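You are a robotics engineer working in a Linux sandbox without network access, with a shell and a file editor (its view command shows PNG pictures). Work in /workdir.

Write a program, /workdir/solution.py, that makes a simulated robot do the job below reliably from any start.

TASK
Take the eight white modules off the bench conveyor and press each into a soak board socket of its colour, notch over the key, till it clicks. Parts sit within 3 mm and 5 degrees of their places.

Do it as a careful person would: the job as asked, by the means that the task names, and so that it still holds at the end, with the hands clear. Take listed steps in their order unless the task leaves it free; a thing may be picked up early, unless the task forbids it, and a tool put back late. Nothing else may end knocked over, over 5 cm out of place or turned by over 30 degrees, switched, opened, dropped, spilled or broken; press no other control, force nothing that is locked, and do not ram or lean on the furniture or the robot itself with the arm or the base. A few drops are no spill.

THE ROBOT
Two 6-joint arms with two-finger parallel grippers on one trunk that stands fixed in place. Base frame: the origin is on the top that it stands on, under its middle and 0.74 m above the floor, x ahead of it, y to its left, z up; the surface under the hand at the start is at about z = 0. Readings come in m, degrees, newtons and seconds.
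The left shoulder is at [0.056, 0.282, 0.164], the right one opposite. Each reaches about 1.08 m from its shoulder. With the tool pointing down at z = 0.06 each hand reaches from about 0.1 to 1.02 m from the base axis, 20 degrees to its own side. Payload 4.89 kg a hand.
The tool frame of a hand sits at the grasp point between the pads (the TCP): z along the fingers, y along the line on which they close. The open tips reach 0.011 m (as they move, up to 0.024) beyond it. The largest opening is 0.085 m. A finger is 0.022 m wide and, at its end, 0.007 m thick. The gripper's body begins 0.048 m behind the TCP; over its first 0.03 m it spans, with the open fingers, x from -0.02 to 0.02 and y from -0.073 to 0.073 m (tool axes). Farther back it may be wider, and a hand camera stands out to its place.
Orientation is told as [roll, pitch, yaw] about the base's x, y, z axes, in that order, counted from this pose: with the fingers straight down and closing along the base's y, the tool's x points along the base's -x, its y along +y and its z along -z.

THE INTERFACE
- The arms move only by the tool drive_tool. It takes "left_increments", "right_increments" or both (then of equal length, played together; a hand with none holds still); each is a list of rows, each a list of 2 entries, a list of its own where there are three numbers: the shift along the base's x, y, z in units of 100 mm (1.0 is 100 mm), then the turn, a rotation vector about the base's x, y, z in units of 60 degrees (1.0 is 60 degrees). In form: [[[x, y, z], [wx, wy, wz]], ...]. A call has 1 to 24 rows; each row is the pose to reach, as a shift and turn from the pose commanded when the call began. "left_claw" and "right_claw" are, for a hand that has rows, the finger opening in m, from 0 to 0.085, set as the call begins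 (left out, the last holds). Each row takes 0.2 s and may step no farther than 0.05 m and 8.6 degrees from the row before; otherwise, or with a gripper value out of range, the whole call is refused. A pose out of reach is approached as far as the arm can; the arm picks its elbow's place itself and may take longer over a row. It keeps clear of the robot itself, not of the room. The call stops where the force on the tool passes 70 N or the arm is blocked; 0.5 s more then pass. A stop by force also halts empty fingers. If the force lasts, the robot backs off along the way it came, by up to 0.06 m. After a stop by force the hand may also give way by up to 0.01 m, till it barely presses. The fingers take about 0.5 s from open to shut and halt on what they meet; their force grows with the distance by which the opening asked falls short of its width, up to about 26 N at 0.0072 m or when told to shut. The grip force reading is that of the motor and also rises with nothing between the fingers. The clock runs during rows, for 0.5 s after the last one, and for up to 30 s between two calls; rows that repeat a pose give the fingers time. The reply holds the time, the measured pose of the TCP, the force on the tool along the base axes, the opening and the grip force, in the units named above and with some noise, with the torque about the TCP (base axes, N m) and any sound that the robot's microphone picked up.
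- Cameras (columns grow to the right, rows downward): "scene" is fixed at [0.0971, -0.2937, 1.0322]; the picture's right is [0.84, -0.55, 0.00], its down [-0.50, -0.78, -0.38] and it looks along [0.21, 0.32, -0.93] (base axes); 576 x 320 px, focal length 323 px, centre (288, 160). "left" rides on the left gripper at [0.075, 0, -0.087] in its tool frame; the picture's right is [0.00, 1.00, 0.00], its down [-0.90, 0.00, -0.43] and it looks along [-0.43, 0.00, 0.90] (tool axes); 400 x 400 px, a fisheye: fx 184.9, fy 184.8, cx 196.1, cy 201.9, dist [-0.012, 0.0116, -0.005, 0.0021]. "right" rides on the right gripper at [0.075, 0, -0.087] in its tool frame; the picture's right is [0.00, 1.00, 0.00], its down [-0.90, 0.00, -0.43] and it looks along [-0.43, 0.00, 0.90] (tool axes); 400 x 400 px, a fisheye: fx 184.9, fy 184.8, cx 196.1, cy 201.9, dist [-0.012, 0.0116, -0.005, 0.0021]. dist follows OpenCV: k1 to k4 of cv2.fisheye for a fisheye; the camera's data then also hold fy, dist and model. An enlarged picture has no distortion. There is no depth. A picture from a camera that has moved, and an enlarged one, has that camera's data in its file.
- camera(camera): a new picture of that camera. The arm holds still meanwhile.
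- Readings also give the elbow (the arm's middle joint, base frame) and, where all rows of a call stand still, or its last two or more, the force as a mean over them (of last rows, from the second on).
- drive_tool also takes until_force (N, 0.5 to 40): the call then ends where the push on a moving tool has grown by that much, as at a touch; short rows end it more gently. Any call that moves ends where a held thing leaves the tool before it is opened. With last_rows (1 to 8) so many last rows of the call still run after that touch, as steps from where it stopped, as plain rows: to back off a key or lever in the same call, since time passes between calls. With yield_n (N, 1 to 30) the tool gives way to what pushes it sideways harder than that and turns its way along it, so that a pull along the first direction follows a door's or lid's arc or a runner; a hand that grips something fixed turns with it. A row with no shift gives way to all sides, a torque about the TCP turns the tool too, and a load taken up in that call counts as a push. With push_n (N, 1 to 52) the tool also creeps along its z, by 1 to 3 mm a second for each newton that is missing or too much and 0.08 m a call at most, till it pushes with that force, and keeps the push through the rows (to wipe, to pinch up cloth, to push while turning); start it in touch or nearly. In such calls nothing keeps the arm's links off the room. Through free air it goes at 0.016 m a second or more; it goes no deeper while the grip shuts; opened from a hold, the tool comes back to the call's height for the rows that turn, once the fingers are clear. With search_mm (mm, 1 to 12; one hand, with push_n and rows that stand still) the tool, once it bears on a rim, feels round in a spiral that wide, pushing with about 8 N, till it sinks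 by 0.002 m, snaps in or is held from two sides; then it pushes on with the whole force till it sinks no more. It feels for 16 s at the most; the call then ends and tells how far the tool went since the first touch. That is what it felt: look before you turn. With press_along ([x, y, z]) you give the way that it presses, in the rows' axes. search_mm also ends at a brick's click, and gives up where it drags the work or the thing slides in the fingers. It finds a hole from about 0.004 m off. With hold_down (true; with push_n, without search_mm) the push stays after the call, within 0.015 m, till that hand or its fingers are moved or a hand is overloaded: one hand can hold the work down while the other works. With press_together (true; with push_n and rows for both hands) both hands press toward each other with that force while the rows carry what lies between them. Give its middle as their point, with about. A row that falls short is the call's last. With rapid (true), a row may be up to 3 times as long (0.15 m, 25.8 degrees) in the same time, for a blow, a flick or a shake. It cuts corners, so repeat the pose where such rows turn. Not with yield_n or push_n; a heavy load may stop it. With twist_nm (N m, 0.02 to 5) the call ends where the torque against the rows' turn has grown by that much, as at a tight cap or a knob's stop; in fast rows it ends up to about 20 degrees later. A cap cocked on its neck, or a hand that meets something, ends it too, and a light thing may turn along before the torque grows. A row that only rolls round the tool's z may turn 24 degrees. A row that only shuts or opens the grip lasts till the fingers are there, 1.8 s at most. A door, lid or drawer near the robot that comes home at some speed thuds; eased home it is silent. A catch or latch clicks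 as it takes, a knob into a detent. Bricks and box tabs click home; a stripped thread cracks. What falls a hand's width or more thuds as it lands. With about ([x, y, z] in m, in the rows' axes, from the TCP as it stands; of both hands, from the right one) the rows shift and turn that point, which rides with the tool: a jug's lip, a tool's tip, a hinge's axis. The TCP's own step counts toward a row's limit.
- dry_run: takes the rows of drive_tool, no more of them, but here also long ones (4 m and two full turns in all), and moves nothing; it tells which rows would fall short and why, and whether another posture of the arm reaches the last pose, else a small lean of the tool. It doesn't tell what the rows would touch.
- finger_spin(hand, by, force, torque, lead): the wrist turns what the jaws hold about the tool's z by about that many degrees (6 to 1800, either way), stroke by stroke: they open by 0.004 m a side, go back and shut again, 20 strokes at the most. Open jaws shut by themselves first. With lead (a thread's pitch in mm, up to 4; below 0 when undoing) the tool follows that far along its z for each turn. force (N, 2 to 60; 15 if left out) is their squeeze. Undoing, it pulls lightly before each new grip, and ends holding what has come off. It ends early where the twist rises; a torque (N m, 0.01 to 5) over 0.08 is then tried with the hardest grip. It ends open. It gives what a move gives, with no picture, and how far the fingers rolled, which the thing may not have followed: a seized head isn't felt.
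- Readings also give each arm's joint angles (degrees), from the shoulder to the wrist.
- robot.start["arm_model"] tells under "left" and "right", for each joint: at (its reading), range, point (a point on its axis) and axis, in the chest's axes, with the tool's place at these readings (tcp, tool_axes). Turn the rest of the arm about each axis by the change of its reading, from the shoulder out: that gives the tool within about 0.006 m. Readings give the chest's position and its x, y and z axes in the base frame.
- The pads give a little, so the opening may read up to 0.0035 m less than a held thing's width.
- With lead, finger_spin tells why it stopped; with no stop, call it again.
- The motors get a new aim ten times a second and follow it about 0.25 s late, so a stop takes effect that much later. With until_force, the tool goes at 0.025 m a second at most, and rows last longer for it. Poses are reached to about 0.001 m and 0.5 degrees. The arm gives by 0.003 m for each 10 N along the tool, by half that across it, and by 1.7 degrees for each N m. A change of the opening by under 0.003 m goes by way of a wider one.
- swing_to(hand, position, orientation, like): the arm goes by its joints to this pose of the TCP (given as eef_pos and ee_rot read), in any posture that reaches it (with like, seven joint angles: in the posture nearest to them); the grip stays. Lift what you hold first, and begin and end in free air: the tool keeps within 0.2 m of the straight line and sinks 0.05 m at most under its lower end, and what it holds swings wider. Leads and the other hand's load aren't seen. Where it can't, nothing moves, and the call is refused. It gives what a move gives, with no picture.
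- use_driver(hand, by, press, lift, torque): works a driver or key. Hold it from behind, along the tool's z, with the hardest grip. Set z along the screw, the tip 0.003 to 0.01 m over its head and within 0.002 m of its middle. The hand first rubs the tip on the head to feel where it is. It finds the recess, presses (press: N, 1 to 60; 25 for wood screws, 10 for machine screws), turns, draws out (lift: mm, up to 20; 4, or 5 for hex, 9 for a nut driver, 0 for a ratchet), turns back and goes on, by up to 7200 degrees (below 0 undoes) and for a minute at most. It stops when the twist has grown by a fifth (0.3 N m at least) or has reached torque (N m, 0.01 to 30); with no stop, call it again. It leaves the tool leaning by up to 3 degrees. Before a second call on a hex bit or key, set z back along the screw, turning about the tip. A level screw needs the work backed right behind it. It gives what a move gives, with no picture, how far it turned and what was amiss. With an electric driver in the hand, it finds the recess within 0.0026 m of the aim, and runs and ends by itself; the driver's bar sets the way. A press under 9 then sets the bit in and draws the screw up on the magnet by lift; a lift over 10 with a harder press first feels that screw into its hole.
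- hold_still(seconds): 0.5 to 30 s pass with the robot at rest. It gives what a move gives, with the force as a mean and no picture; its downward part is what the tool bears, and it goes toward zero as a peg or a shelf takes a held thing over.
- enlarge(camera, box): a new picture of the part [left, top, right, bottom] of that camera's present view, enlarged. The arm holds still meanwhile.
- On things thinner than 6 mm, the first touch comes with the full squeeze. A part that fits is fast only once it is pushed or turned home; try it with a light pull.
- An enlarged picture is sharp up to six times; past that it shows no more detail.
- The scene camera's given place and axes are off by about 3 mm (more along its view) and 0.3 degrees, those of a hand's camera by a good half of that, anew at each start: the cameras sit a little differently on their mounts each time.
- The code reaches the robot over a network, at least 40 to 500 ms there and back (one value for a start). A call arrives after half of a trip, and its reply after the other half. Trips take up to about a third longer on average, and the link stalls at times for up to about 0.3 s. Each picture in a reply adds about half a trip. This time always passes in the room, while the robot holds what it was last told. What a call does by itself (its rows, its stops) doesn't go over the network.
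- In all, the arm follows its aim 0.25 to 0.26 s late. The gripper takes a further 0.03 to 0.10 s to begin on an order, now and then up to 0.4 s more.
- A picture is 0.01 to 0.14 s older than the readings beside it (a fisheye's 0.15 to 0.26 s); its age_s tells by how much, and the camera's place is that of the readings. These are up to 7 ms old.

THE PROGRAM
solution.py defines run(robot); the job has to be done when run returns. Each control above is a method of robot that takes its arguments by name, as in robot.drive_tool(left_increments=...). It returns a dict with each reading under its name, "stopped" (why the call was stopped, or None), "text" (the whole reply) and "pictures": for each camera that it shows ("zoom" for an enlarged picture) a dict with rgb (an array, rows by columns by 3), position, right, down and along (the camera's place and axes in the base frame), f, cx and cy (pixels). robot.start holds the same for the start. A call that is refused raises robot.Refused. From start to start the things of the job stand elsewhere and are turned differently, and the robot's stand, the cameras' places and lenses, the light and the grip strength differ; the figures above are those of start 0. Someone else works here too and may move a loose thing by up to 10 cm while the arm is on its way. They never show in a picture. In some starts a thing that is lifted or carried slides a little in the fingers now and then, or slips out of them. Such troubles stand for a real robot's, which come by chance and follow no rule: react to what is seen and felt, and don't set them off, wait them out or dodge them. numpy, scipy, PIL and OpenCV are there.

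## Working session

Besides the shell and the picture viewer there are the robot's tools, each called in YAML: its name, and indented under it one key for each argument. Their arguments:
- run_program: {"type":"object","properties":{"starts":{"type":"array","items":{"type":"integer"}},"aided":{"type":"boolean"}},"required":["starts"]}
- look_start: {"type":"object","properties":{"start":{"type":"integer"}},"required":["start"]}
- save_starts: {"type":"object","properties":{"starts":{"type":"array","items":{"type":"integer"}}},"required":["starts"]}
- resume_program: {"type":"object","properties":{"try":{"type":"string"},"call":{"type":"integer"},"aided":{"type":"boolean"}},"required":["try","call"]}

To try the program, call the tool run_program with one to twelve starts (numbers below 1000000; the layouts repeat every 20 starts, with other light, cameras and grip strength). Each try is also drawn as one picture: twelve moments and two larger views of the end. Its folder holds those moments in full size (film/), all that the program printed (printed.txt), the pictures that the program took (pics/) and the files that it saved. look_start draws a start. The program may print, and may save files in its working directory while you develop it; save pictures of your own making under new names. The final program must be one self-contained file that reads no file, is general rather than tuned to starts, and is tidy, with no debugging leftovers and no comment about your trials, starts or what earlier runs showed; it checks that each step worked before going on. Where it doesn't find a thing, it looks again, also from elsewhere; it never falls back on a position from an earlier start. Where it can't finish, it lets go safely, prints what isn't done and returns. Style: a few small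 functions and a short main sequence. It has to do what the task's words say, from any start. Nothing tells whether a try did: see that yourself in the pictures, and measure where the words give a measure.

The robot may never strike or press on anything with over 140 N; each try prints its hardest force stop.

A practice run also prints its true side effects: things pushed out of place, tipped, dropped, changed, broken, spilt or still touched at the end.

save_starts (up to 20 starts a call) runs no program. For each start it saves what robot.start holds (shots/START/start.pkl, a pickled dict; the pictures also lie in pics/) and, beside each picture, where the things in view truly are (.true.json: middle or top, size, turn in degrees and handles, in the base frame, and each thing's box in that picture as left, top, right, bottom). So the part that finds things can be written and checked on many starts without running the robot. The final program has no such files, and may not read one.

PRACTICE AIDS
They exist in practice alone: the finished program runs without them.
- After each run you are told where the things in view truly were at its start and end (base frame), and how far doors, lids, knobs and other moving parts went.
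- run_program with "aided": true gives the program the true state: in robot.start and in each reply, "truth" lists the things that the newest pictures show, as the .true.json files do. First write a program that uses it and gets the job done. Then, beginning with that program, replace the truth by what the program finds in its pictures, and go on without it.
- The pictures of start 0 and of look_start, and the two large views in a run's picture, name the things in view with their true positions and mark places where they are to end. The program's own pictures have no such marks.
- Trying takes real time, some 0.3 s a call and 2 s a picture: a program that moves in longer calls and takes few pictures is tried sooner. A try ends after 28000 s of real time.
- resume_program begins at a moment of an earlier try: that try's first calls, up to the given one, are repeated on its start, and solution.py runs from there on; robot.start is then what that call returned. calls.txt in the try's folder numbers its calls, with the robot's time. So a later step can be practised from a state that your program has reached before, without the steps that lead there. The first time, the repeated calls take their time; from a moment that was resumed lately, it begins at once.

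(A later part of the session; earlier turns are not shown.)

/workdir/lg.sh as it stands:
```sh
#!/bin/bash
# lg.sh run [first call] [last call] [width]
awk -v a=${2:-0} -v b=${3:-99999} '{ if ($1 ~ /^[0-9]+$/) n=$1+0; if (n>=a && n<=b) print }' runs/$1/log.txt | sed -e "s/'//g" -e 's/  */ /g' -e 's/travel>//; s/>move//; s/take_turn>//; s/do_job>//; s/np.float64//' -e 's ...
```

```bash
cd /workdir && for s in 13 7; do n=$(grep -i blocked runs/014_start$s/log.txt | cut -d' ' -f1); ./lg.sh 014_start$s $((n-5)) $((n+3)) 330; echo; done; ./lg.sh 014_start10 408 426 300
```

```text
585 t=766.4 r rise p=[274.5 42.9 149. ] r=[18.0, -12.4, 123.8] F=[-0.5, -0.2, -0.9] w=0.0527
587 t=771.4 r set_down p=[278.3 78.7 149.3] r=[11.2, 14.7, 44.2] F=[0.0, 1.0, -0.3] w=0.0527
588 t=776.4 r set_down p=[281.8 116.2 150.1] r=[4.6, 41.4, -35.5] F=[-0.8, 0.5, -1.0] w=0.0527
589 t=779.9 r set_down p=[283.3 140.6 150.3] r=[-0.3, 60.1, -90.0] F=[0.2, 0.2, -0.5] w=0.0527
590 t=784.8 r set_down {until_force: 3} p=[284.3 141. 85.1] r=[0.3, 60.2, -89.4] F=[-0.1, -0.4, 0.0] w=0.0527 the right forearm leant on something, up to 100 N hardest press of base, trunk or arm so far: 97 N stops so far: 1 stopped in row 4 (right hand): the arm was blocked (forearm on something outside)
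591 t=786.0 r let_go {right_claw: (0.063)} p=[284.3 141. 85.1] r=[0.3, 60.2, -89.4] F=[-0.2, 0.0, 0.4] w=0.0629 hardest press of base, trunk or arm so far: 97 N stops so far: 1
592 t=786.9 r let_go p=[284. 107.3 104.1] r=[0.4, 60.3, -89.3] F=[0.4, -0.4, 0.6] w=0.0629 hardest press of base, trunk or arm so far: 97 N stops so far: 1
LAID
593 t=787.9 r rise p=[284.4 107.6 159.7] r=[0.3, 60.2, -89.4] F=[0.6, -0.2, 0.4] w=0.0629 hardest press of base, trunk or arm so far: 97 N stops so far: 1

482 t=709.3 r rise p=[266.5 -16.2 159.4] r=[0.0, -29.1, 96.6] F=[-0.3, -0.5, 0.4] w=0.0342 hardest press of base, trunk or arm so far: 31 N
484 t=715.0 r set_down p=[275. 46.1 159.6] r=[0.2, 7.2, 20.9] F=[-1.2, 1.0, -1.2] w=0.0342 hardest press of base, trunk or arm so far: 31 N
485 t=720.2 r set_down p=[281.8 112. 158.8] r=[0.0, 43.7, -55.8] F=[0.3, -0.2, -0.4] w=0.0342 hardest press of base, trunk or arm so far: 31 N
486 t=723.1 r set_down p=[286.2 140.3 160. ] r=[0.0, 59.7, -90.1] F=[0.0, -0.2, -0.4] w=0.0339 hardest press of base, trunk or arm so far: 31 N
487 t=728.6 r set_down {until_force: 3} p=[286.6 140.9 86.8] r=[1.1, 60.3, -89.2] F=[0.0, 0.8, -0.6] w=0.0339 the right forearm leant on something, up to 75 N hardest press of base, trunk or arm so far: 74 N stops so far: 1 stopped in row 4 (right hand): the arm was blocked (forearm on something outside)
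488 t=730.0 r let_go {right_claw: (0.04500000000000001)} p=[286.6 140.9 86.7] r=[1.1, 60.3, -89.2] F=[0.5, -0.5, -0.7] w=0.0452 hardest press of base, trunk or arm so far: 74 N stops so far: 1
489 t=731.3 r let_go p=[287. 109.2 105. ] r=[1.0, 60.4, -89.2] F=[-0.5, 1.1, 0.0] w=0.0452 hardest press of base, trunk or arm so far: 74 N stops so far: 1
LAID
490 t=732.5 r rise p=[286.5 107.7 160.3] r=[1.0, 60.3, -89.2] F=[0.4, -0.5, 0.0] w=0.0452 hardest press of base, trunk or arm so far: 74 N stops so far: 1

408 t=534.4 r insert>insert>let_go {right_claw: (0.04546774167351751)} p=[321.1 -40. 64. ] r=[0.0, 0.7, -90.0] F=[0.1, 0.5, -0.1] w=0.0462
409 t=535.4 r insert>let_go p=[321.3 -40.6 102.1] r=[0.1, 0.7, -90.0] F=[-0.3, -0.1, -0.5] w=0.0462
410 enlarge insert>insert>inspect>look_closely
 NOTE seated [ 0.3 0.09 -0.73] [0.13 0.07 0.01]
job blue 5 [ 0. 0. 180.]
413 t=536.8 r rise p=[320.9 -40.7 122.4] r=[0.1, 0.7, -90.0] F=[1.2, 0.4, 0.2] w=0.0462
415 t=541.9 r pick {right_claw: (0.04500000000000001)} p=[266.5 282.8 121.3] r=[-0.2, -0.4, 19.8] F=[0.4, -0.3, -0.4] w=0.0462
416 t=545.2 r pick {right_claw: (0.04500000000000001)} p=[235.7 472.1 122.5] r=[0.1, -1.6, 84.9] F=[0.5, 0.2, 0.4] w=0.0462
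417 enlarge pick>inspect>look_closely
 NOTE pick [236.87 475.08 72.77] [ -0.36 0.04 -94.24]
418 t=546.4 r pick {until_force: 6} p=[236.2 471.7 114.6] err=[-0.73 -3.37 31.83] r=[0.3, -1.2, 85.4] F=[-1.0, -0.4, 0.5] w=0.0462 right hand out of reach, approached as far as the arm can: row 1 (row 1: joint 3 at its end (1 is at the shoulder); short by 0.008 m and 1.0 degrees)
419 t=547.9 r pick>settle p=[236.9 473.1 108.6] err=[-0.03 -1.97 25.83] r=[0.3, -1.2, 85.4] F=[0.6, 0.4, -0.5] w=0.0462
420 t=548.9 r pick>settle p=[237.3 474.4 107.7] err=[ 0.37 -0.67 24.93] r=[0.2, -1.4, 85.4] F=[-0.6, -0.1, 0.2] w=0.0462
421 t=550.2 r pick {until_force: 6} p=[236.3 474.2 95.4] err=[-0.63 -0.87 12.63] r=[0.4, -0.9, 85.4] F=[-0.3, -1.2, -1.1] w=0.0462 right hand out of reach, approached as far as the arm can: row 1 (row 1: joint 3 at its end (1 is at the shoulder); short by 0.012 m and 1.0 degrees)
422 t=551.3 r let_go {right_claw: (0.04500000000000001)} p=[236.3 474.2 95.5] r=[0.4, -0.9, 85.4] F=[-0.3, 0.4, 0.6] w=0.0462
423 t=552.5 r let_go p=[234.9 472. 113. ] r=[0.4, -1.1, 85.4] F=[-0.4, -0.1, 0.5] w=0.0462 right hand out of reach, approached as far as the arm can: row 2 (row 2: joint 3 at its end (1 is at the shoulder); short by 0.02 m and 0.0 degrees)
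MISHAP
424 t=553.5 r rise p=[235.4 470.2 124.4] r=[0.2, -1.5, 85.4] F=[-0.3, -0.2, -0.3] w=0.0462 right hand out of reach, approached as far as the arm can: row 1 (row 1: joint 3 at its end (1 is at the shoulder); short by 0.012 m and 0.0 degrees)
425 t=557.7 r rise p=[320.2 0.8 161.6] r=[0.2, 0.1, 0.3] F=[-0.2, -0.3, -1.2] w=0.0462
```

```bash
cd /workdir && for f in runs/01[1-4]*/log.txt; do grep -n "hardest press" $f | awk -v f=$f '{ match($0,/so far: [0-9]+ N/); v=substr($0,RSTART,RLENGTH); if (v!=last || /leant/) print f, $0; last=v }' | sed -e "s/'//g; s/  */ /g" | cut -c1-330; done; echo; grep -h "set_down>move" runs/01[34]*/log.txt | grep -E "r=\[[-0-9.]+, (5|6)[0-9]" | sed -e "s/'//g; s/  */ /g; s/do_job>set_down>move {until_force: 3}//" | cut -c1-130
```

```text
runs/013_start18/log.txt 436:375 t=542.9 r do_job>set_down>move {until_force: 3} p=[284.7 140.3 87.4] r=[1.2, 60.4, -89.3] F=[-0.5, 0.2, -0.5] w=0.0341 the right forearm leant on something, up to 72 N hardest press of base, trunk or arm so far: 69 N stops so far: 1 stopped in row 4 (right hand): the arm was blocked (forearm on s
runs/014_start13/log.txt 489:590 t=784.8 r do_job>set_down>move {until_force: 3} p=[284.3 141. 85.1] r=[0.3, 60.2, -89.4] F=[-0.1, -0.4, 0.0] w=0.0527 the right forearm leant on something, up to 100 N hardest press of base, trunk or arm so far: 97 N stops so far: 1 stopped in row 4 (right hand): the arm was blocked (forearm on s
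runs/014_start7/log.txt 285:327 t=513.5 r do_job>set_down>move {until_force: 3} p=[285.7 144. 72.9] r=[0.4, 59.9, -89.8] F=[0.0, 1.1, 0.6] w=0.0525 the right forearm leant on something, up to 32 N hardest press of base, trunk or arm so far: 31 N stopped in row 4 (right hand): the force on the tool changed by as much as was asked
runs/014_start7/log.txt 426:487 t=728.6 r do_job>set_down>move {until_force: 3} p=[286.6 140.9 86.8] r=[1.1, 60.3, -89.2] F=[0.0, 0.8, -0.6] w=0.0339 the right forearm leant on something, up to 75 N hardest press of base, trunk or arm so far: 74 N stops so far: 1 stopped in row 4 (right hand): the arm was blocked (forearm on som

749 t=1081.1 r  p=[286.6 38.5 72.2] r=[0.1, 60.1, -90.2] F=[0.0, -0.1, 1.2] w=0.0519 stopped in row 4 (right hand): the force on t
923 t=1339.8 r  p=[286.8 40.3 79.9] r=[0.4, 60.0, -90.0] F=[1.0, 1.0, 1.2] w=0.0519 stopped in row 3 (right hand): the force on th
1076 t=1568.5 r  p=[285.3 40. 72. ] r=[0.1, 60.1, -90.1] F=[-0.6, -0.2, 0.7] w=0.0521 stopped in row 4 (right hand): the force on 
427 t=669.1 r  p=[285. 40.2 76.4] r=[0.1, 60.1, -90.0] F=[0.1, 0.1, 2.4] w=0.052 stopped in row 3 (right hand): the force on the t
489 t=768.1 r  p=[284.8 40.4 74.2] r=[0.3, 60.0, -89.8] F=[0.1, 1.0, 1.4] w=0.0522 stopped in row 4 (right hand): the force on the
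1263 t=1642.7 l  p=[286.1 70.8 76.2] r=[-0.5, 60.4, -90.5] F=[-0.3, 0.2, -0.1] w=0.0
1846 t=2393.9 r  p=[283.7 40.2 72.6] r=[0.5, 60.1, -89.7] F=[0.3, 0.9, 0.4] w=0.0338 stopped in row 4 (right hand): the force on t
2454 t=3196.4 l  p=[285.8 41.2 89.1] r=[0.1, 59.8, -90.1] F=[0.4, -1.5, 1.8] w=0.0339 stopped in row 3 (left hand): the force on t
2517 t=3285.1 l  p=[285.9 40.3 72.9] r=[0.3, 60.1, -89.8] F=[0.0, 0.5, 0.7] w=0.0343 stopped in row 4 (left hand): the force on th
317 t=458.2 r  p=[285.4 181.1 86.7] r=[0.3, 60.1, 90.1] F=[0.3, 0.8, 1.5] w=0.0338 stopped in row 4 (right hand): the force on the
375 t=542.9 r  p=[284.7 140.3 87.4] r=[1.2, 60.4, -89.3] F=[-0.5, 0.2, -0.5] w=0.0341 the right forearm leant on something, up to 
411 t=556.1 r  p=[282.1 38.9 71.4] r=[0.0, 60.0, -89.6] F=[0.2, 1.0, 0.8] w=0.052 stopped in row 4 (right hand): the force on the 
571 t=753.7 r  p=[281.8 191.1 87.6] r=[-0.1, 60.1, -89.7] F=[0.8, 0.8, 0.4] w=0.034 stopped in row 3 (right hand): the force on th
423 t=552.6 r  p=[282.6 170.9 83.6] r=[0.2, 59.8, -89.8] F=[-0.1, 0.9, 2.1] w=0.0338 stopped in row 4 (right hand): the force on t
590 t=784.8 r  p=[284.3 141. 85.1] r=[0.3, 60.2, -89.4] F=[-0.1, -0.4, 0.0] w=0.0527 the right forearm leant on something, up to 1
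379 t=469.8 r  p=[282.3 168.2 76.3] r=[-0.2, 59.7, -90.2] F=[-0.5, -0.3, 0.0] w=0.052 stopped in row 4 (right hand): the force on 
327 t=513.5 r  p=[285.7 144. 72.9] r=[0.4, 59.9, -89.8] F=[0.0, 1.1, 0.6] w=0.0525 the right forearm leant on something, up to 32 
487 t=728.6 r  p=[286.6 140.9 86.8] r=[1.1, 60.3, -89.2] F=[0.0, 0.8, -0.6] w=0.0339 the right forearm leant on something, up to 7
```

```bash
cd /workdir && wc -l part1.py part1b.py part2.py dev.py && cat part1.py
```

```text
  283 part1.py
   97 part1b.py
  483 part2.py
   55 dev.py
  918 total
"""Load the soak board: take each module off the conveyor and press it into a socket of its colour."""
import re
from collections import namedtuple
from contextlib import contextmanager
from itertools import product

import cv2
import numpy as np
from scipy.ndimage import map_coordinates
from scipy.optimize import least_squares
from scipy.spatial.transform import Rotation

# A module's frame sits in the middle of its top face: the colour patch toward -x, the notch toward -y.
HALF = np.array([0.026, 0.017])
HEIGHT = 0.026
BEVEL = 0.002
PATCH_MIDDLE, PATCH_HALF = np.array([-0.0155, 0.0]), np.array([0.0075, 0.014])
COUNT = 8
HUES = {"orange": 30, "blue": 218, "purple": 278, "green": 138}

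# A socket's frame sits in the middle of its floor, with the key toward -y.
RIM_HALF, RIM_HEIGHT = np.array([0.028, 0.019]), 0.010
PINS = np.array([[0.005 * i - 0.0125, 0.005, 0.0005] for i in range(6)])
BOARD_Z, BELT_Z = 0.0255, 0.048

Part = namedtuple("Part", "colour pose")


# ---------------------------------------------------------------- poses

def frame(position=(0, 0, 0), yaw=0.0, pitch=0.0):
    pose = np.eye(4)
    pose[:3, :3] = Rotation.from_euler("ZY", [yaw, pitch], degrees=True).as_matrix()
    pose[:3, 3] = position
    return pose


def nudge(pose, step):
    """The pose shifted by step[:3] and turned by the rotation vector step[3:], in its own axes."""
    change = np.eye(4)
    change[:3, :3], change[:3, 3] = Rotation.from_rotvec(step[3:]).as_matrix(), step[:3]
    return pose @ change


def place(pose, points):
    return np.asarray(points) @ pose[:3, :3].T + pose[:3, 3]


def raised(pose, height):
    return frame([0, 0, height]) @ pose


def distance(pose, other):
    return np.linalg.norm(pose[:3, 3] - other[:3, 3])


def angle_between(pose, other):
    return np.degrees(Rotation.from_matrix(pose[:3, :3].T @ other[:3, :3]).magnitude())


def angles_of(pose):
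    return Rotation.from_matrix(pose[:3, :3]).as_euler("xyz", degrees=True)


def yaw_of(pose):
    return np.degrees(np.arctan2(pose[1, 0], pose[0, 0]))


def tilt_of(pose):
    return np.degrees(np.arccos(np.clip(pose[2, 2], -1, 1)))


def rectangle(half, count, z=0.0, span=1.0):
    """Points along the four sides of a rectangle, and their outward directions."""
    normals = np.repeat([[1, 0], [-1, 0], [0, 1], [0, -1]], count, axis=0)
    along = np.tile(np.linspace(-span, span, count), 4)[:, None] * np.abs(normals[:, ::-1])
    return np.c_[(normals + along) * half, np.full(4 * count, z)], np.c_[normals, np.zeros(4 * count)]


# ---------------------------------------------------------------- pictures

class View:
    """A picture and its camera; mount corrects the camera's given place, and gains its colour cast."""

    def __init__(self, picture, mount=np.zeros(6), gains=None):
        self.picture, self.rgb = picture, picture["rgb"]
        if gains is not None:
            self.rgb = np.minimum(self.rgb * gains, 255).astype(np.uint8)
        given = np.eye(4)
        given[:3] = np.array([picture[key] for key in ("right", "down", "along", "position")]).T
        self.pose = nudge(given, mount)
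        self.position = self.pose[:3, 3]

    def pixels(self, points):
        lens = self.picture
        local = (np.asarray(points) - self.position) @ self.pose[:3, :3]
        if "dist" in lens:
            radius = np.hypot(local[..., 0], local[..., 1]) + 1e-12
            angle = np.arctan2(radius, local[..., 2])
            scale = angle * np.polyval([*lens["dist"][::-1], 1], angle ** 2) / radius
        else:
            scale = 1 / np.maximum(local[..., 2], 1e-6)
        return local[..., :2] * scale[..., None] * [lens["f"], lens.get("fy", lens["f"])] + [lens["cx"], lens["cy"]]

    def flatten(self, plane, half, step):
        """The picture laid onto the xy plane of a frame, and the frame's points under its pixels."""
        x, y = (np.arange(-round(h / step), round(h / step) + 1) * step for h in half)
        points = np.stack([*np.meshgrid(x, y), np.zeros((len(y), len(x)))], axis=-1)
        pixels = self.pixels(place(plane, points)).astype(np.float32)
        return cv2.remap(self.rgb, pixels, None, cv2.INTER_LINEAR), points


def white_balance(rgb):
    """The gains that make the pale bench and paper in a picture grey."""
    brightness = rgb.max(axis=2)
    pale = rgb[(brightness > 0.6 * np.percentile(brightness, 90)) & (brightness < 250)].mean(axis=0)
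    return pale.max() / pale


def sample(image, pixels):
    return map_coordinates(image, [pixels[..., 1], pixels[..., 0]], output=float, order=1, mode="nearest")


def colour_strength(rgb, colour):
    """How strongly each pixel shows this colour, from 0 to 1."""
    hue, saturation, value = cv2.split(cv2.cvtColor(rgb.astype(np.float32) / 255, cv2.COLOR_RGB2HSV))
    return saturation * value * (np.abs(hue - HUES[colour]) < 27) * (saturation > 0.22)


# ---------------------------------------------------------------- finding modules

def module_edges(pose, eye):
    """Points on the patch's border and on the outline seen from eye, each with its way out of the white."""
    patch, inward = rectangle(PATCH_HALF, 12, span=0.8)
    patch[:, :2] += PATCH_MIDDLE
    outline, outward = rectangle(HALF, 12, -BEVEL, span=0.8)
    to_eye = place(np.linalg.inv(pose), eye) - outline
    beyond = (to_eye * outward).sum(axis=1)
    outline[beyond > 0, 2] = -HEIGHT
    hidden_bevel = -beyond > to_eye[:, 2]
    outline[hidden_bevel] += ([0, 0, 1] - outward[hidden_bevel]) * BEVEL
    return np.r_[patch, outline], np.r_[-inward, outward]


def find_edges(view, white, points, ways, reach):
    """Where the white falls off near each point: the pixel, the direction across the edge, and whether it is clear."""
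    start = view.pixels(points)
    across = view.pixels(points + 0.001 * ways) - start
    size = np.linalg.norm(across, axis=1, keepdims=True)
    spacing = np.maximum(size * reach * 1000, 2.0) / 20
    across /= size
    profile = sample(white, start[:, None] + np.arange(-20, 21)[:, None] * (across * spacing)[:, None])
    fall = np.maximum(profile[:, :-1] - profile[:, 1:], 0)
    steps = np.arange(-19.5, 20)
    peak = steps[np.argmax(fall * np.exp(-(steps / 25) ** 2), axis=1)]
    fall *= np.abs(steps - peak[:, None]) * spacing < 2.0
    offset = (fall ** 2 * steps).sum(axis=1) / ((fall ** 2).sum(axis=1) + 1e-9)
    return start + offset[:, None] * spacing * across, across, fall.sum(axis=1) > 20


def fit_module(view, guess, leeway):
    """Fit the module's edges to the picture; leeway is the expected error of the guess, axis by axis.
    Gives the pose and the shares of the patch's border and of the outline that agree with it."""
    white, step = view.rgb.min(axis=2), np.zeros(6)
    for reach, count in ((0.0025, 48), (0.0025, 96), (0.002, 96), (0.001, 96), (0.0007, 96)):
        pose = nudge(guess, step)
        points, ways = (a[:count] for a in module_edges(pose, view.position))
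        tangents = np.cross(ways, [0, 0, 1])
        found, across, clear = find_edges(view, white, place(pose, points), ways @ pose[:3, :3].T, reach)
        along = view.pixels(place(pose, points + 0.001 * tangents)) - view.pixels(place(pose, points))
        normal = along[:, ::-1] * [1, -1] / np.linalg.norm(along, axis=1, keepdims=True)

        def misses(step):
            return ((view.pixels(place(nudge(guess, step), points)) - found) * normal).sum(axis=1)

        step = least_squares(lambda s: np.r_[misses(s)[clear], s / leeway], step, loss="cauchy", f_scale=0.7,
                             x_scale=leeway, max_nfev=12).x
    agrees = clear & (np.abs(misses(step)) < 1.2)
    return nudge(guess, step), agrees[:48].mean(), agrees[48:].mean()


def label_mismatch(view, pose):
    """How far the top face is from showing a barcode on plain white; 0 is a perfect match."""
    white = view.rgb.min(axis=2)
    blank = rectangle([0.0135, 0.0115], 8)[0] + [0.008, 0.001, 0]
    barcode = np.linspace([0, -0.002, 0], [0.017, -0.002, 0], 100)
    blank, barcode = (sample(white, view.pixels(place(pose, points))) for points in (blank, barcode))
    level = max(np.median(blank), 0.45 * np.percentile(white[::4, ::4], 99))
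    return np.abs(blank / level - 1).mean() + abs(barcode.mean() / level - 0.72)


def find_patches(view, plane, half, step):
    """The colour patches that show around the origin of a plane, as poses parallel to it."""
    flat, points = view.flatten(plane, half, step)
    for colour in HUES:
        mask = (colour_strength(flat, colour) > 0.2).astype(np.uint8)
        for contour in cv2.findContours(mask, cv2.RETR_LIST, cv2.CHAIN_APPROX_NONE)[0]:
            middle, sides, angle = cv2.minAreaRect(contour)
            short, long = np.sort(sides) * step + step / 2
            scale = long / (2 * PATCH_HALF[1])
            if 0.5 < scale < 1.4 and 1.3 < long / short < 3.2 and cv2.contourArea(contour) > 0.65 * np.prod(sides):
                seen = place(plane, points[0, 0] + [middle[0] * step, middle[1] * step, 0])
                pose = plane @ frame(yaw=angle + 90 * (sides[0] > sides[1]))
                pose[:3, 3] = view.position + (seen - view.position) / scale
                yield Part(colour, pose)


def find_modules(view, plane, half, step, tilt):
    """The modules around the origin of a plane near their tops; tilt is how far they may lean from it."""
    found = []
    for colour, patch in find_patches(view, plane, half, step):
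        fits = []
        for turn in (0, 180):
            guess = patch @ frame(yaw=turn) @ frame([-PATCH_MIDDLE[0], 0, 0])
            pose, border, outline = fit_module(view, guess, np.array([0.01, 0.01, 0.01, tilt, tilt, 0.2]))
            mismatch = label_mismatch(view, pose)
            if border > 0.7 and outline > 0.2 and mismatch < 0.35:
                fits.append((outline - 2 * mismatch, pose))
        if fits:
            found.append(Part(colour, max(fits, key=lambda fit: fit[0])[1]))
    return found


# ---------------------------------------------------------------- finding sockets

def find_sockets(view, middle):
    """The two best rims of each colour around a place on the bench; which side has the key is left open."""
    step = 0.0015
    plane = frame([*middle, BOARD_Z + RIM_HEIGHT])
    flat, points = view.flatten(plane, (0.16, 0.28), step)
    strengths = {colour: colour_strength(flat, colour) ** 2 + np.float32(0.005) * (flat[..., 0] % 2) for colour in HUES}
    grid = np.stack(np.meshgrid(*[np.arange(-26, 27) * step] * 2), axis=-1)
    middles = place(plane, points[26:-26, 26:-26]) - [0, 0, RIM_HEIGHT]
    best = (0, [])
    for yaw in range(-180, 0, 3):
        off_rim = (np.abs(grid @ frame(yaw=yaw)[:2, :2]) - RIM_HALF).max(axis=-1)
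        template = (np.exp(-(off_rim / 0.0022) ** 2) - 0.3) * (np.abs(off_rim) < 0.009)
        scores, sockets, free = [], [], np.ones(middles.shape[:2], np.uint8)
        for colour, strength in strengths.items():
            match = cv2.matchTemplate(strength, template.astype(np.float32), cv2.TM_CCOEFF_NORMED)
            for _ in range(2):
                _, score, _, (column, row) = cv2.minMaxLoc(match, free)
                cv2.circle(free, (column, row), 40, 0, -1)
                scores.append(score)
                sockets.append(Part(colour, frame(middles[row, column], yaw)))
        best = max(best, (sum(scores), sockets if min(scores) > 0.3 else []), key=lambda b: b[0])
    return best[1]


def find_pins(view, socket):
    """The pixels of a socket's six contacts, and their middle in the socket's frame; None if they don't show."""
    step = 0.00025
    plane = socket @ frame([0, 0, PINS[0, 2]])
    flat, points = view.flatten(plane, (0.025, 0.015), step)
    red = flat[..., 0].astype(np.float32)
    strip = np.stack(np.meshgrid(np.arange(-68, 69), np.arange(-13, 14)), axis=-1) * step
    nearest = np.linalg.norm(strip[..., None, :] - PINS[:, :2] * [1, 0], axis=-1).min(axis=-1)
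    match = cv2.matchTemplate(red, np.exp(-(nearest / 0.0012) ** 2).astype(np.float32), cv2.TM_CCOEFF_NORMED)
    _, score, _, (column, row) = cv2.minMaxLoc(match)
    if score < 0.7:
        return None
    spots = []
    for offset in np.round(PINS[:, 0] / step).astype(int) + column + 68:
        window = np.s_[row + 4:row + 23, offset - 9:offset + 10]
        weight = np.maximum(red[window] - (0.35 * red[window].max() + 0.65 * np.median(red[window])), 0)
        spots.append((points[window] * weight[..., None]).sum(axis=(0, 1)) / weight.sum())
    return view.pixels(place(plane, spots)), np.mean(spots, axis=0)


def fit_board(sockets, sightings):
    """Fit the camera's mount and the sockets' poses to the sighted contacts, as (picture, socket number, pixels)."""
    def poses(x):
        return [frame(socket.pose[:3, 3] + [*x[8 + 2 * i:10 + 2 * i], x[6]], yaw_of(socket.pose) + np.degrees(x[7]))
                for i, socket in enumerate(sockets)]

    def misses(x):
        board = poses(x)
        seen = [View(picture, x[:6]).pixels(place(board[i], PINS)) - pixels for picture, i, pixels in sightings]
        return np.r_[np.ravel(seen), 0.5 * x / leeway]

    leeway = np.r_[[0.002] * 3, [0.004] * 3, 0.002, 0.1, [0.02] * 2 * len(sockets)]
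    x = least_squares(misses, np.zeros(len(leeway)), loss="soft_l1", f_scale=0.5, x_scale=leeway, max_nfev=80).x
    return x[:6], poses(x)
```

```bash
cd /workdir && cat part1b.py
```

```text
# ---------------------------------------------------------------- finding a module that has tumbled

BOX = np.array([*HALF, HEIGHT / 2])


def box_lines():
    """A module's edges and seam about its middle: their ends, and the outward directions of the faces beside them."""
    lines = []
    for along, first, second in (np.eye(3), np.eye(3)[[1, 0, 2]], np.eye(3)[[2, 0, 1]]):
        for a in (first, -first):
            for b in (second, -second) + ((0 * second,) if second[2] else ()):
                lines.append([(a + b - 0.7 * along) * (BOX - 0.0005), (a + b + 0.7 * along) * (BOX - 0.0005), a, b])
    return np.array(lines).transpose(1, 0, 2)


def box_cues(view, blur):
    """For each pixel: how white it is, whether it is on a thin dark line, and an edge's direction as a double angle."""
    white = cv2.GaussianBlur(view.rgb.min(axis=2).astype(np.float32), (0, 0), 0.7) + 10
    bench = np.median(white[white > 0.55 * np.percentile(white, 99)])
    closed = cv2.morphologyEx(white, cv2.MORPH_CLOSE, np.ones((5, 5)))
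    line = np.clip((closed - white) / bench / 0.08, 0, 1) * (closed > 0.7 * bench)
    slope = np.stack(np.gradient(np.log(white + 20)), axis=-1) @ [1j, 1]
    edge = slope ** 2 / (np.abs(slope) ** 2 + 0.015 ** 2)
    layers = np.dstack([np.clip(closed / bench - 0.3, 0, 1), line, edge.real, edge.imag])
    return cv2.GaussianBlur(layers.astype(np.float32), (0, 0), blur)


def box_scores(view, cues, middles, turns):
    """How well a white box with a seam matches the picture at each of many poses."""
    def look_up(pixels):
        return cv2.remap(cues, pixels.astype(np.float32), None, cv2.INTER_LINEAR)

    starts, ends, faces, other_faces = box_lines()
    eye = np.einsum("nij,ni->nj", turns, view.position - middles)
    shown, other_shown = (eye @ side.T > np.abs(side) @ BOX for side in (faces, other_faces))
    weights = shown != other_shown
    start, end = (view.pixels(middles[:, None] + points @ turns.transpose(0, 2, 1)) for points in (starts, ends))
    found = sum(look_up(start + share * (end - start)) for share in np.linspace(0, 1, 6)) / 6
    agreement = (found[..., 2:] @ [1, 1j] * np.exp(-2j * np.angle((end - start) @ [1j, -1]))).real
    agreement *= np.where(other_faces.any(axis=1), 1, 0.3 + 1.5 * found[..., 1])
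    inside = look_up(0.35 * (start + end) + 0.3 * start.mean(axis=1, keepdims=True))[..., 0]
    return (agreement * weights).sum(axis=1) / (weights.sum(axis=1) + 1e-9) + 0.7 * inside.mean(axis=1)


def fit_box(views, near, count):
    """The score and the pose of the box that matches best near a point, by breeding count random guesses."""
    random, fits = np.random.default_rng(0), []
    coarse, fine = ([box_cues(view, blur) for view in views] for blur in (2.5, 0.8))
    for lying in Rotation.from_euler("zx", [[0, 0], [0, 90], [90, 90]], degrees=True):
        middles = near + random.normal(0, 0.007, (4 * count, 3))
        turns = Rotation.from_euler("xyz", random.uniform(-1, 1, (4 * count, 3)) * [0.5, 0.5, np.pi]) * lying
        for spread in np.geomspace(1, 0.08, 12):
            scores = np.mean([box_scores(view, cues, middles, turns.as_matrix())
                              for view, cues in zip(views, coarse if spread > 0.4 else fine)], axis=0)
            best = np.argsort(-scores)[np.arange(count) % int(0.1 * count * spread)]
            fits.append((scores.max(), nudge(frame(middles[best[0]]), [0, 0, 0, *turns[best[0]].as_rotvec()])))
            middles = middles[best] + random.normal(0, 0.003 * spread, (count, 3))
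            turns = turns[best] * Rotation.from_rotvec(random.normal(0, 0.15 * spread, (count, 3)))
    return max(fits, key=lambda fit: fit[0])


def find_boxes(views, known):
    """The middles of boxes at the whitest places in the views, apart from the known ones; the best match first."""
    eyes = np.array([view.position for view in views])
    low, high = eyes.min(axis=0) - 0.14, eyes.max(axis=0) + 0.14
    grid = np.mgrid[low[0]:high[0]:0.005, low[1]:high[1]:0.005, 0.015:0.09:0.005].reshape(3, -1).T
    weights = np.exp(-((grid[:, :2] - eyes[:, None, :2]) ** 2).sum(axis=-1) / 0.12 ** 2)
    whiteness = np.average([sample(box_cues(view, 4)[..., 0], view.pixels(grid)) for view in views], 0, weights)
    for middle in known:
        whiteness[np.linalg.norm((grid - middle) * [1, 1, 0.6], axis=1) < 0.03] = 0
    fits = []
    for _ in range(30):
        near = grid[whiteness.argmax()]
        whiteness[np.linalg.norm((grid - near) * [1, 1, 0.4], axis=1) < 0.03] = 0
        closest = np.argsort(np.linalg.norm(eyes - near, axis=1))[:3]
        fits.append(fit_box([views[i] for i in closest], near, 600))
    middles = list(known)
    for score, pose in sorted(fits, key=lambda fit: -fit[0]):
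        if score > 1.05 and all(np.linalg.norm(pose[:3, 3] - middle) > 0.02 for middle in middles):
            middles.append(pose[:3, 3])
    return middles[len(known):]


def module_in(box, views):
    """The module that fills a box: its top is where a colour patch shows, or else underneath."""
    turns = Rotation.from_euler("xz", [[0, 0], [0, 180], [180, 0], [180, 180]], degrees=True).as_rotvec()
    tops = [nudge(box, [0, 0, 0, *turn]) @ frame([0, 0, BOX[2]]) for turn in turns]
    patch = rectangle(0.5 * PATCH_HALF, 4)[0] + [*PATCH_MIDDLE, 0]
    options = [(0.12, Part(None, min(tops, key=lambda top: top[2, 3])))]
    for view in views:
        for colour in HUES:
            strength = colour_strength(view.rgb, colour)
            options += [(np.median(sample(strength, view.pixels(place(top, patch)))), Part(colour, top))
                        for top in tops if top[:3, 2] @ (view.position - top[:3, 3]) > 0.02]
    return max(options, key=lambda option: option[0])[1]
```

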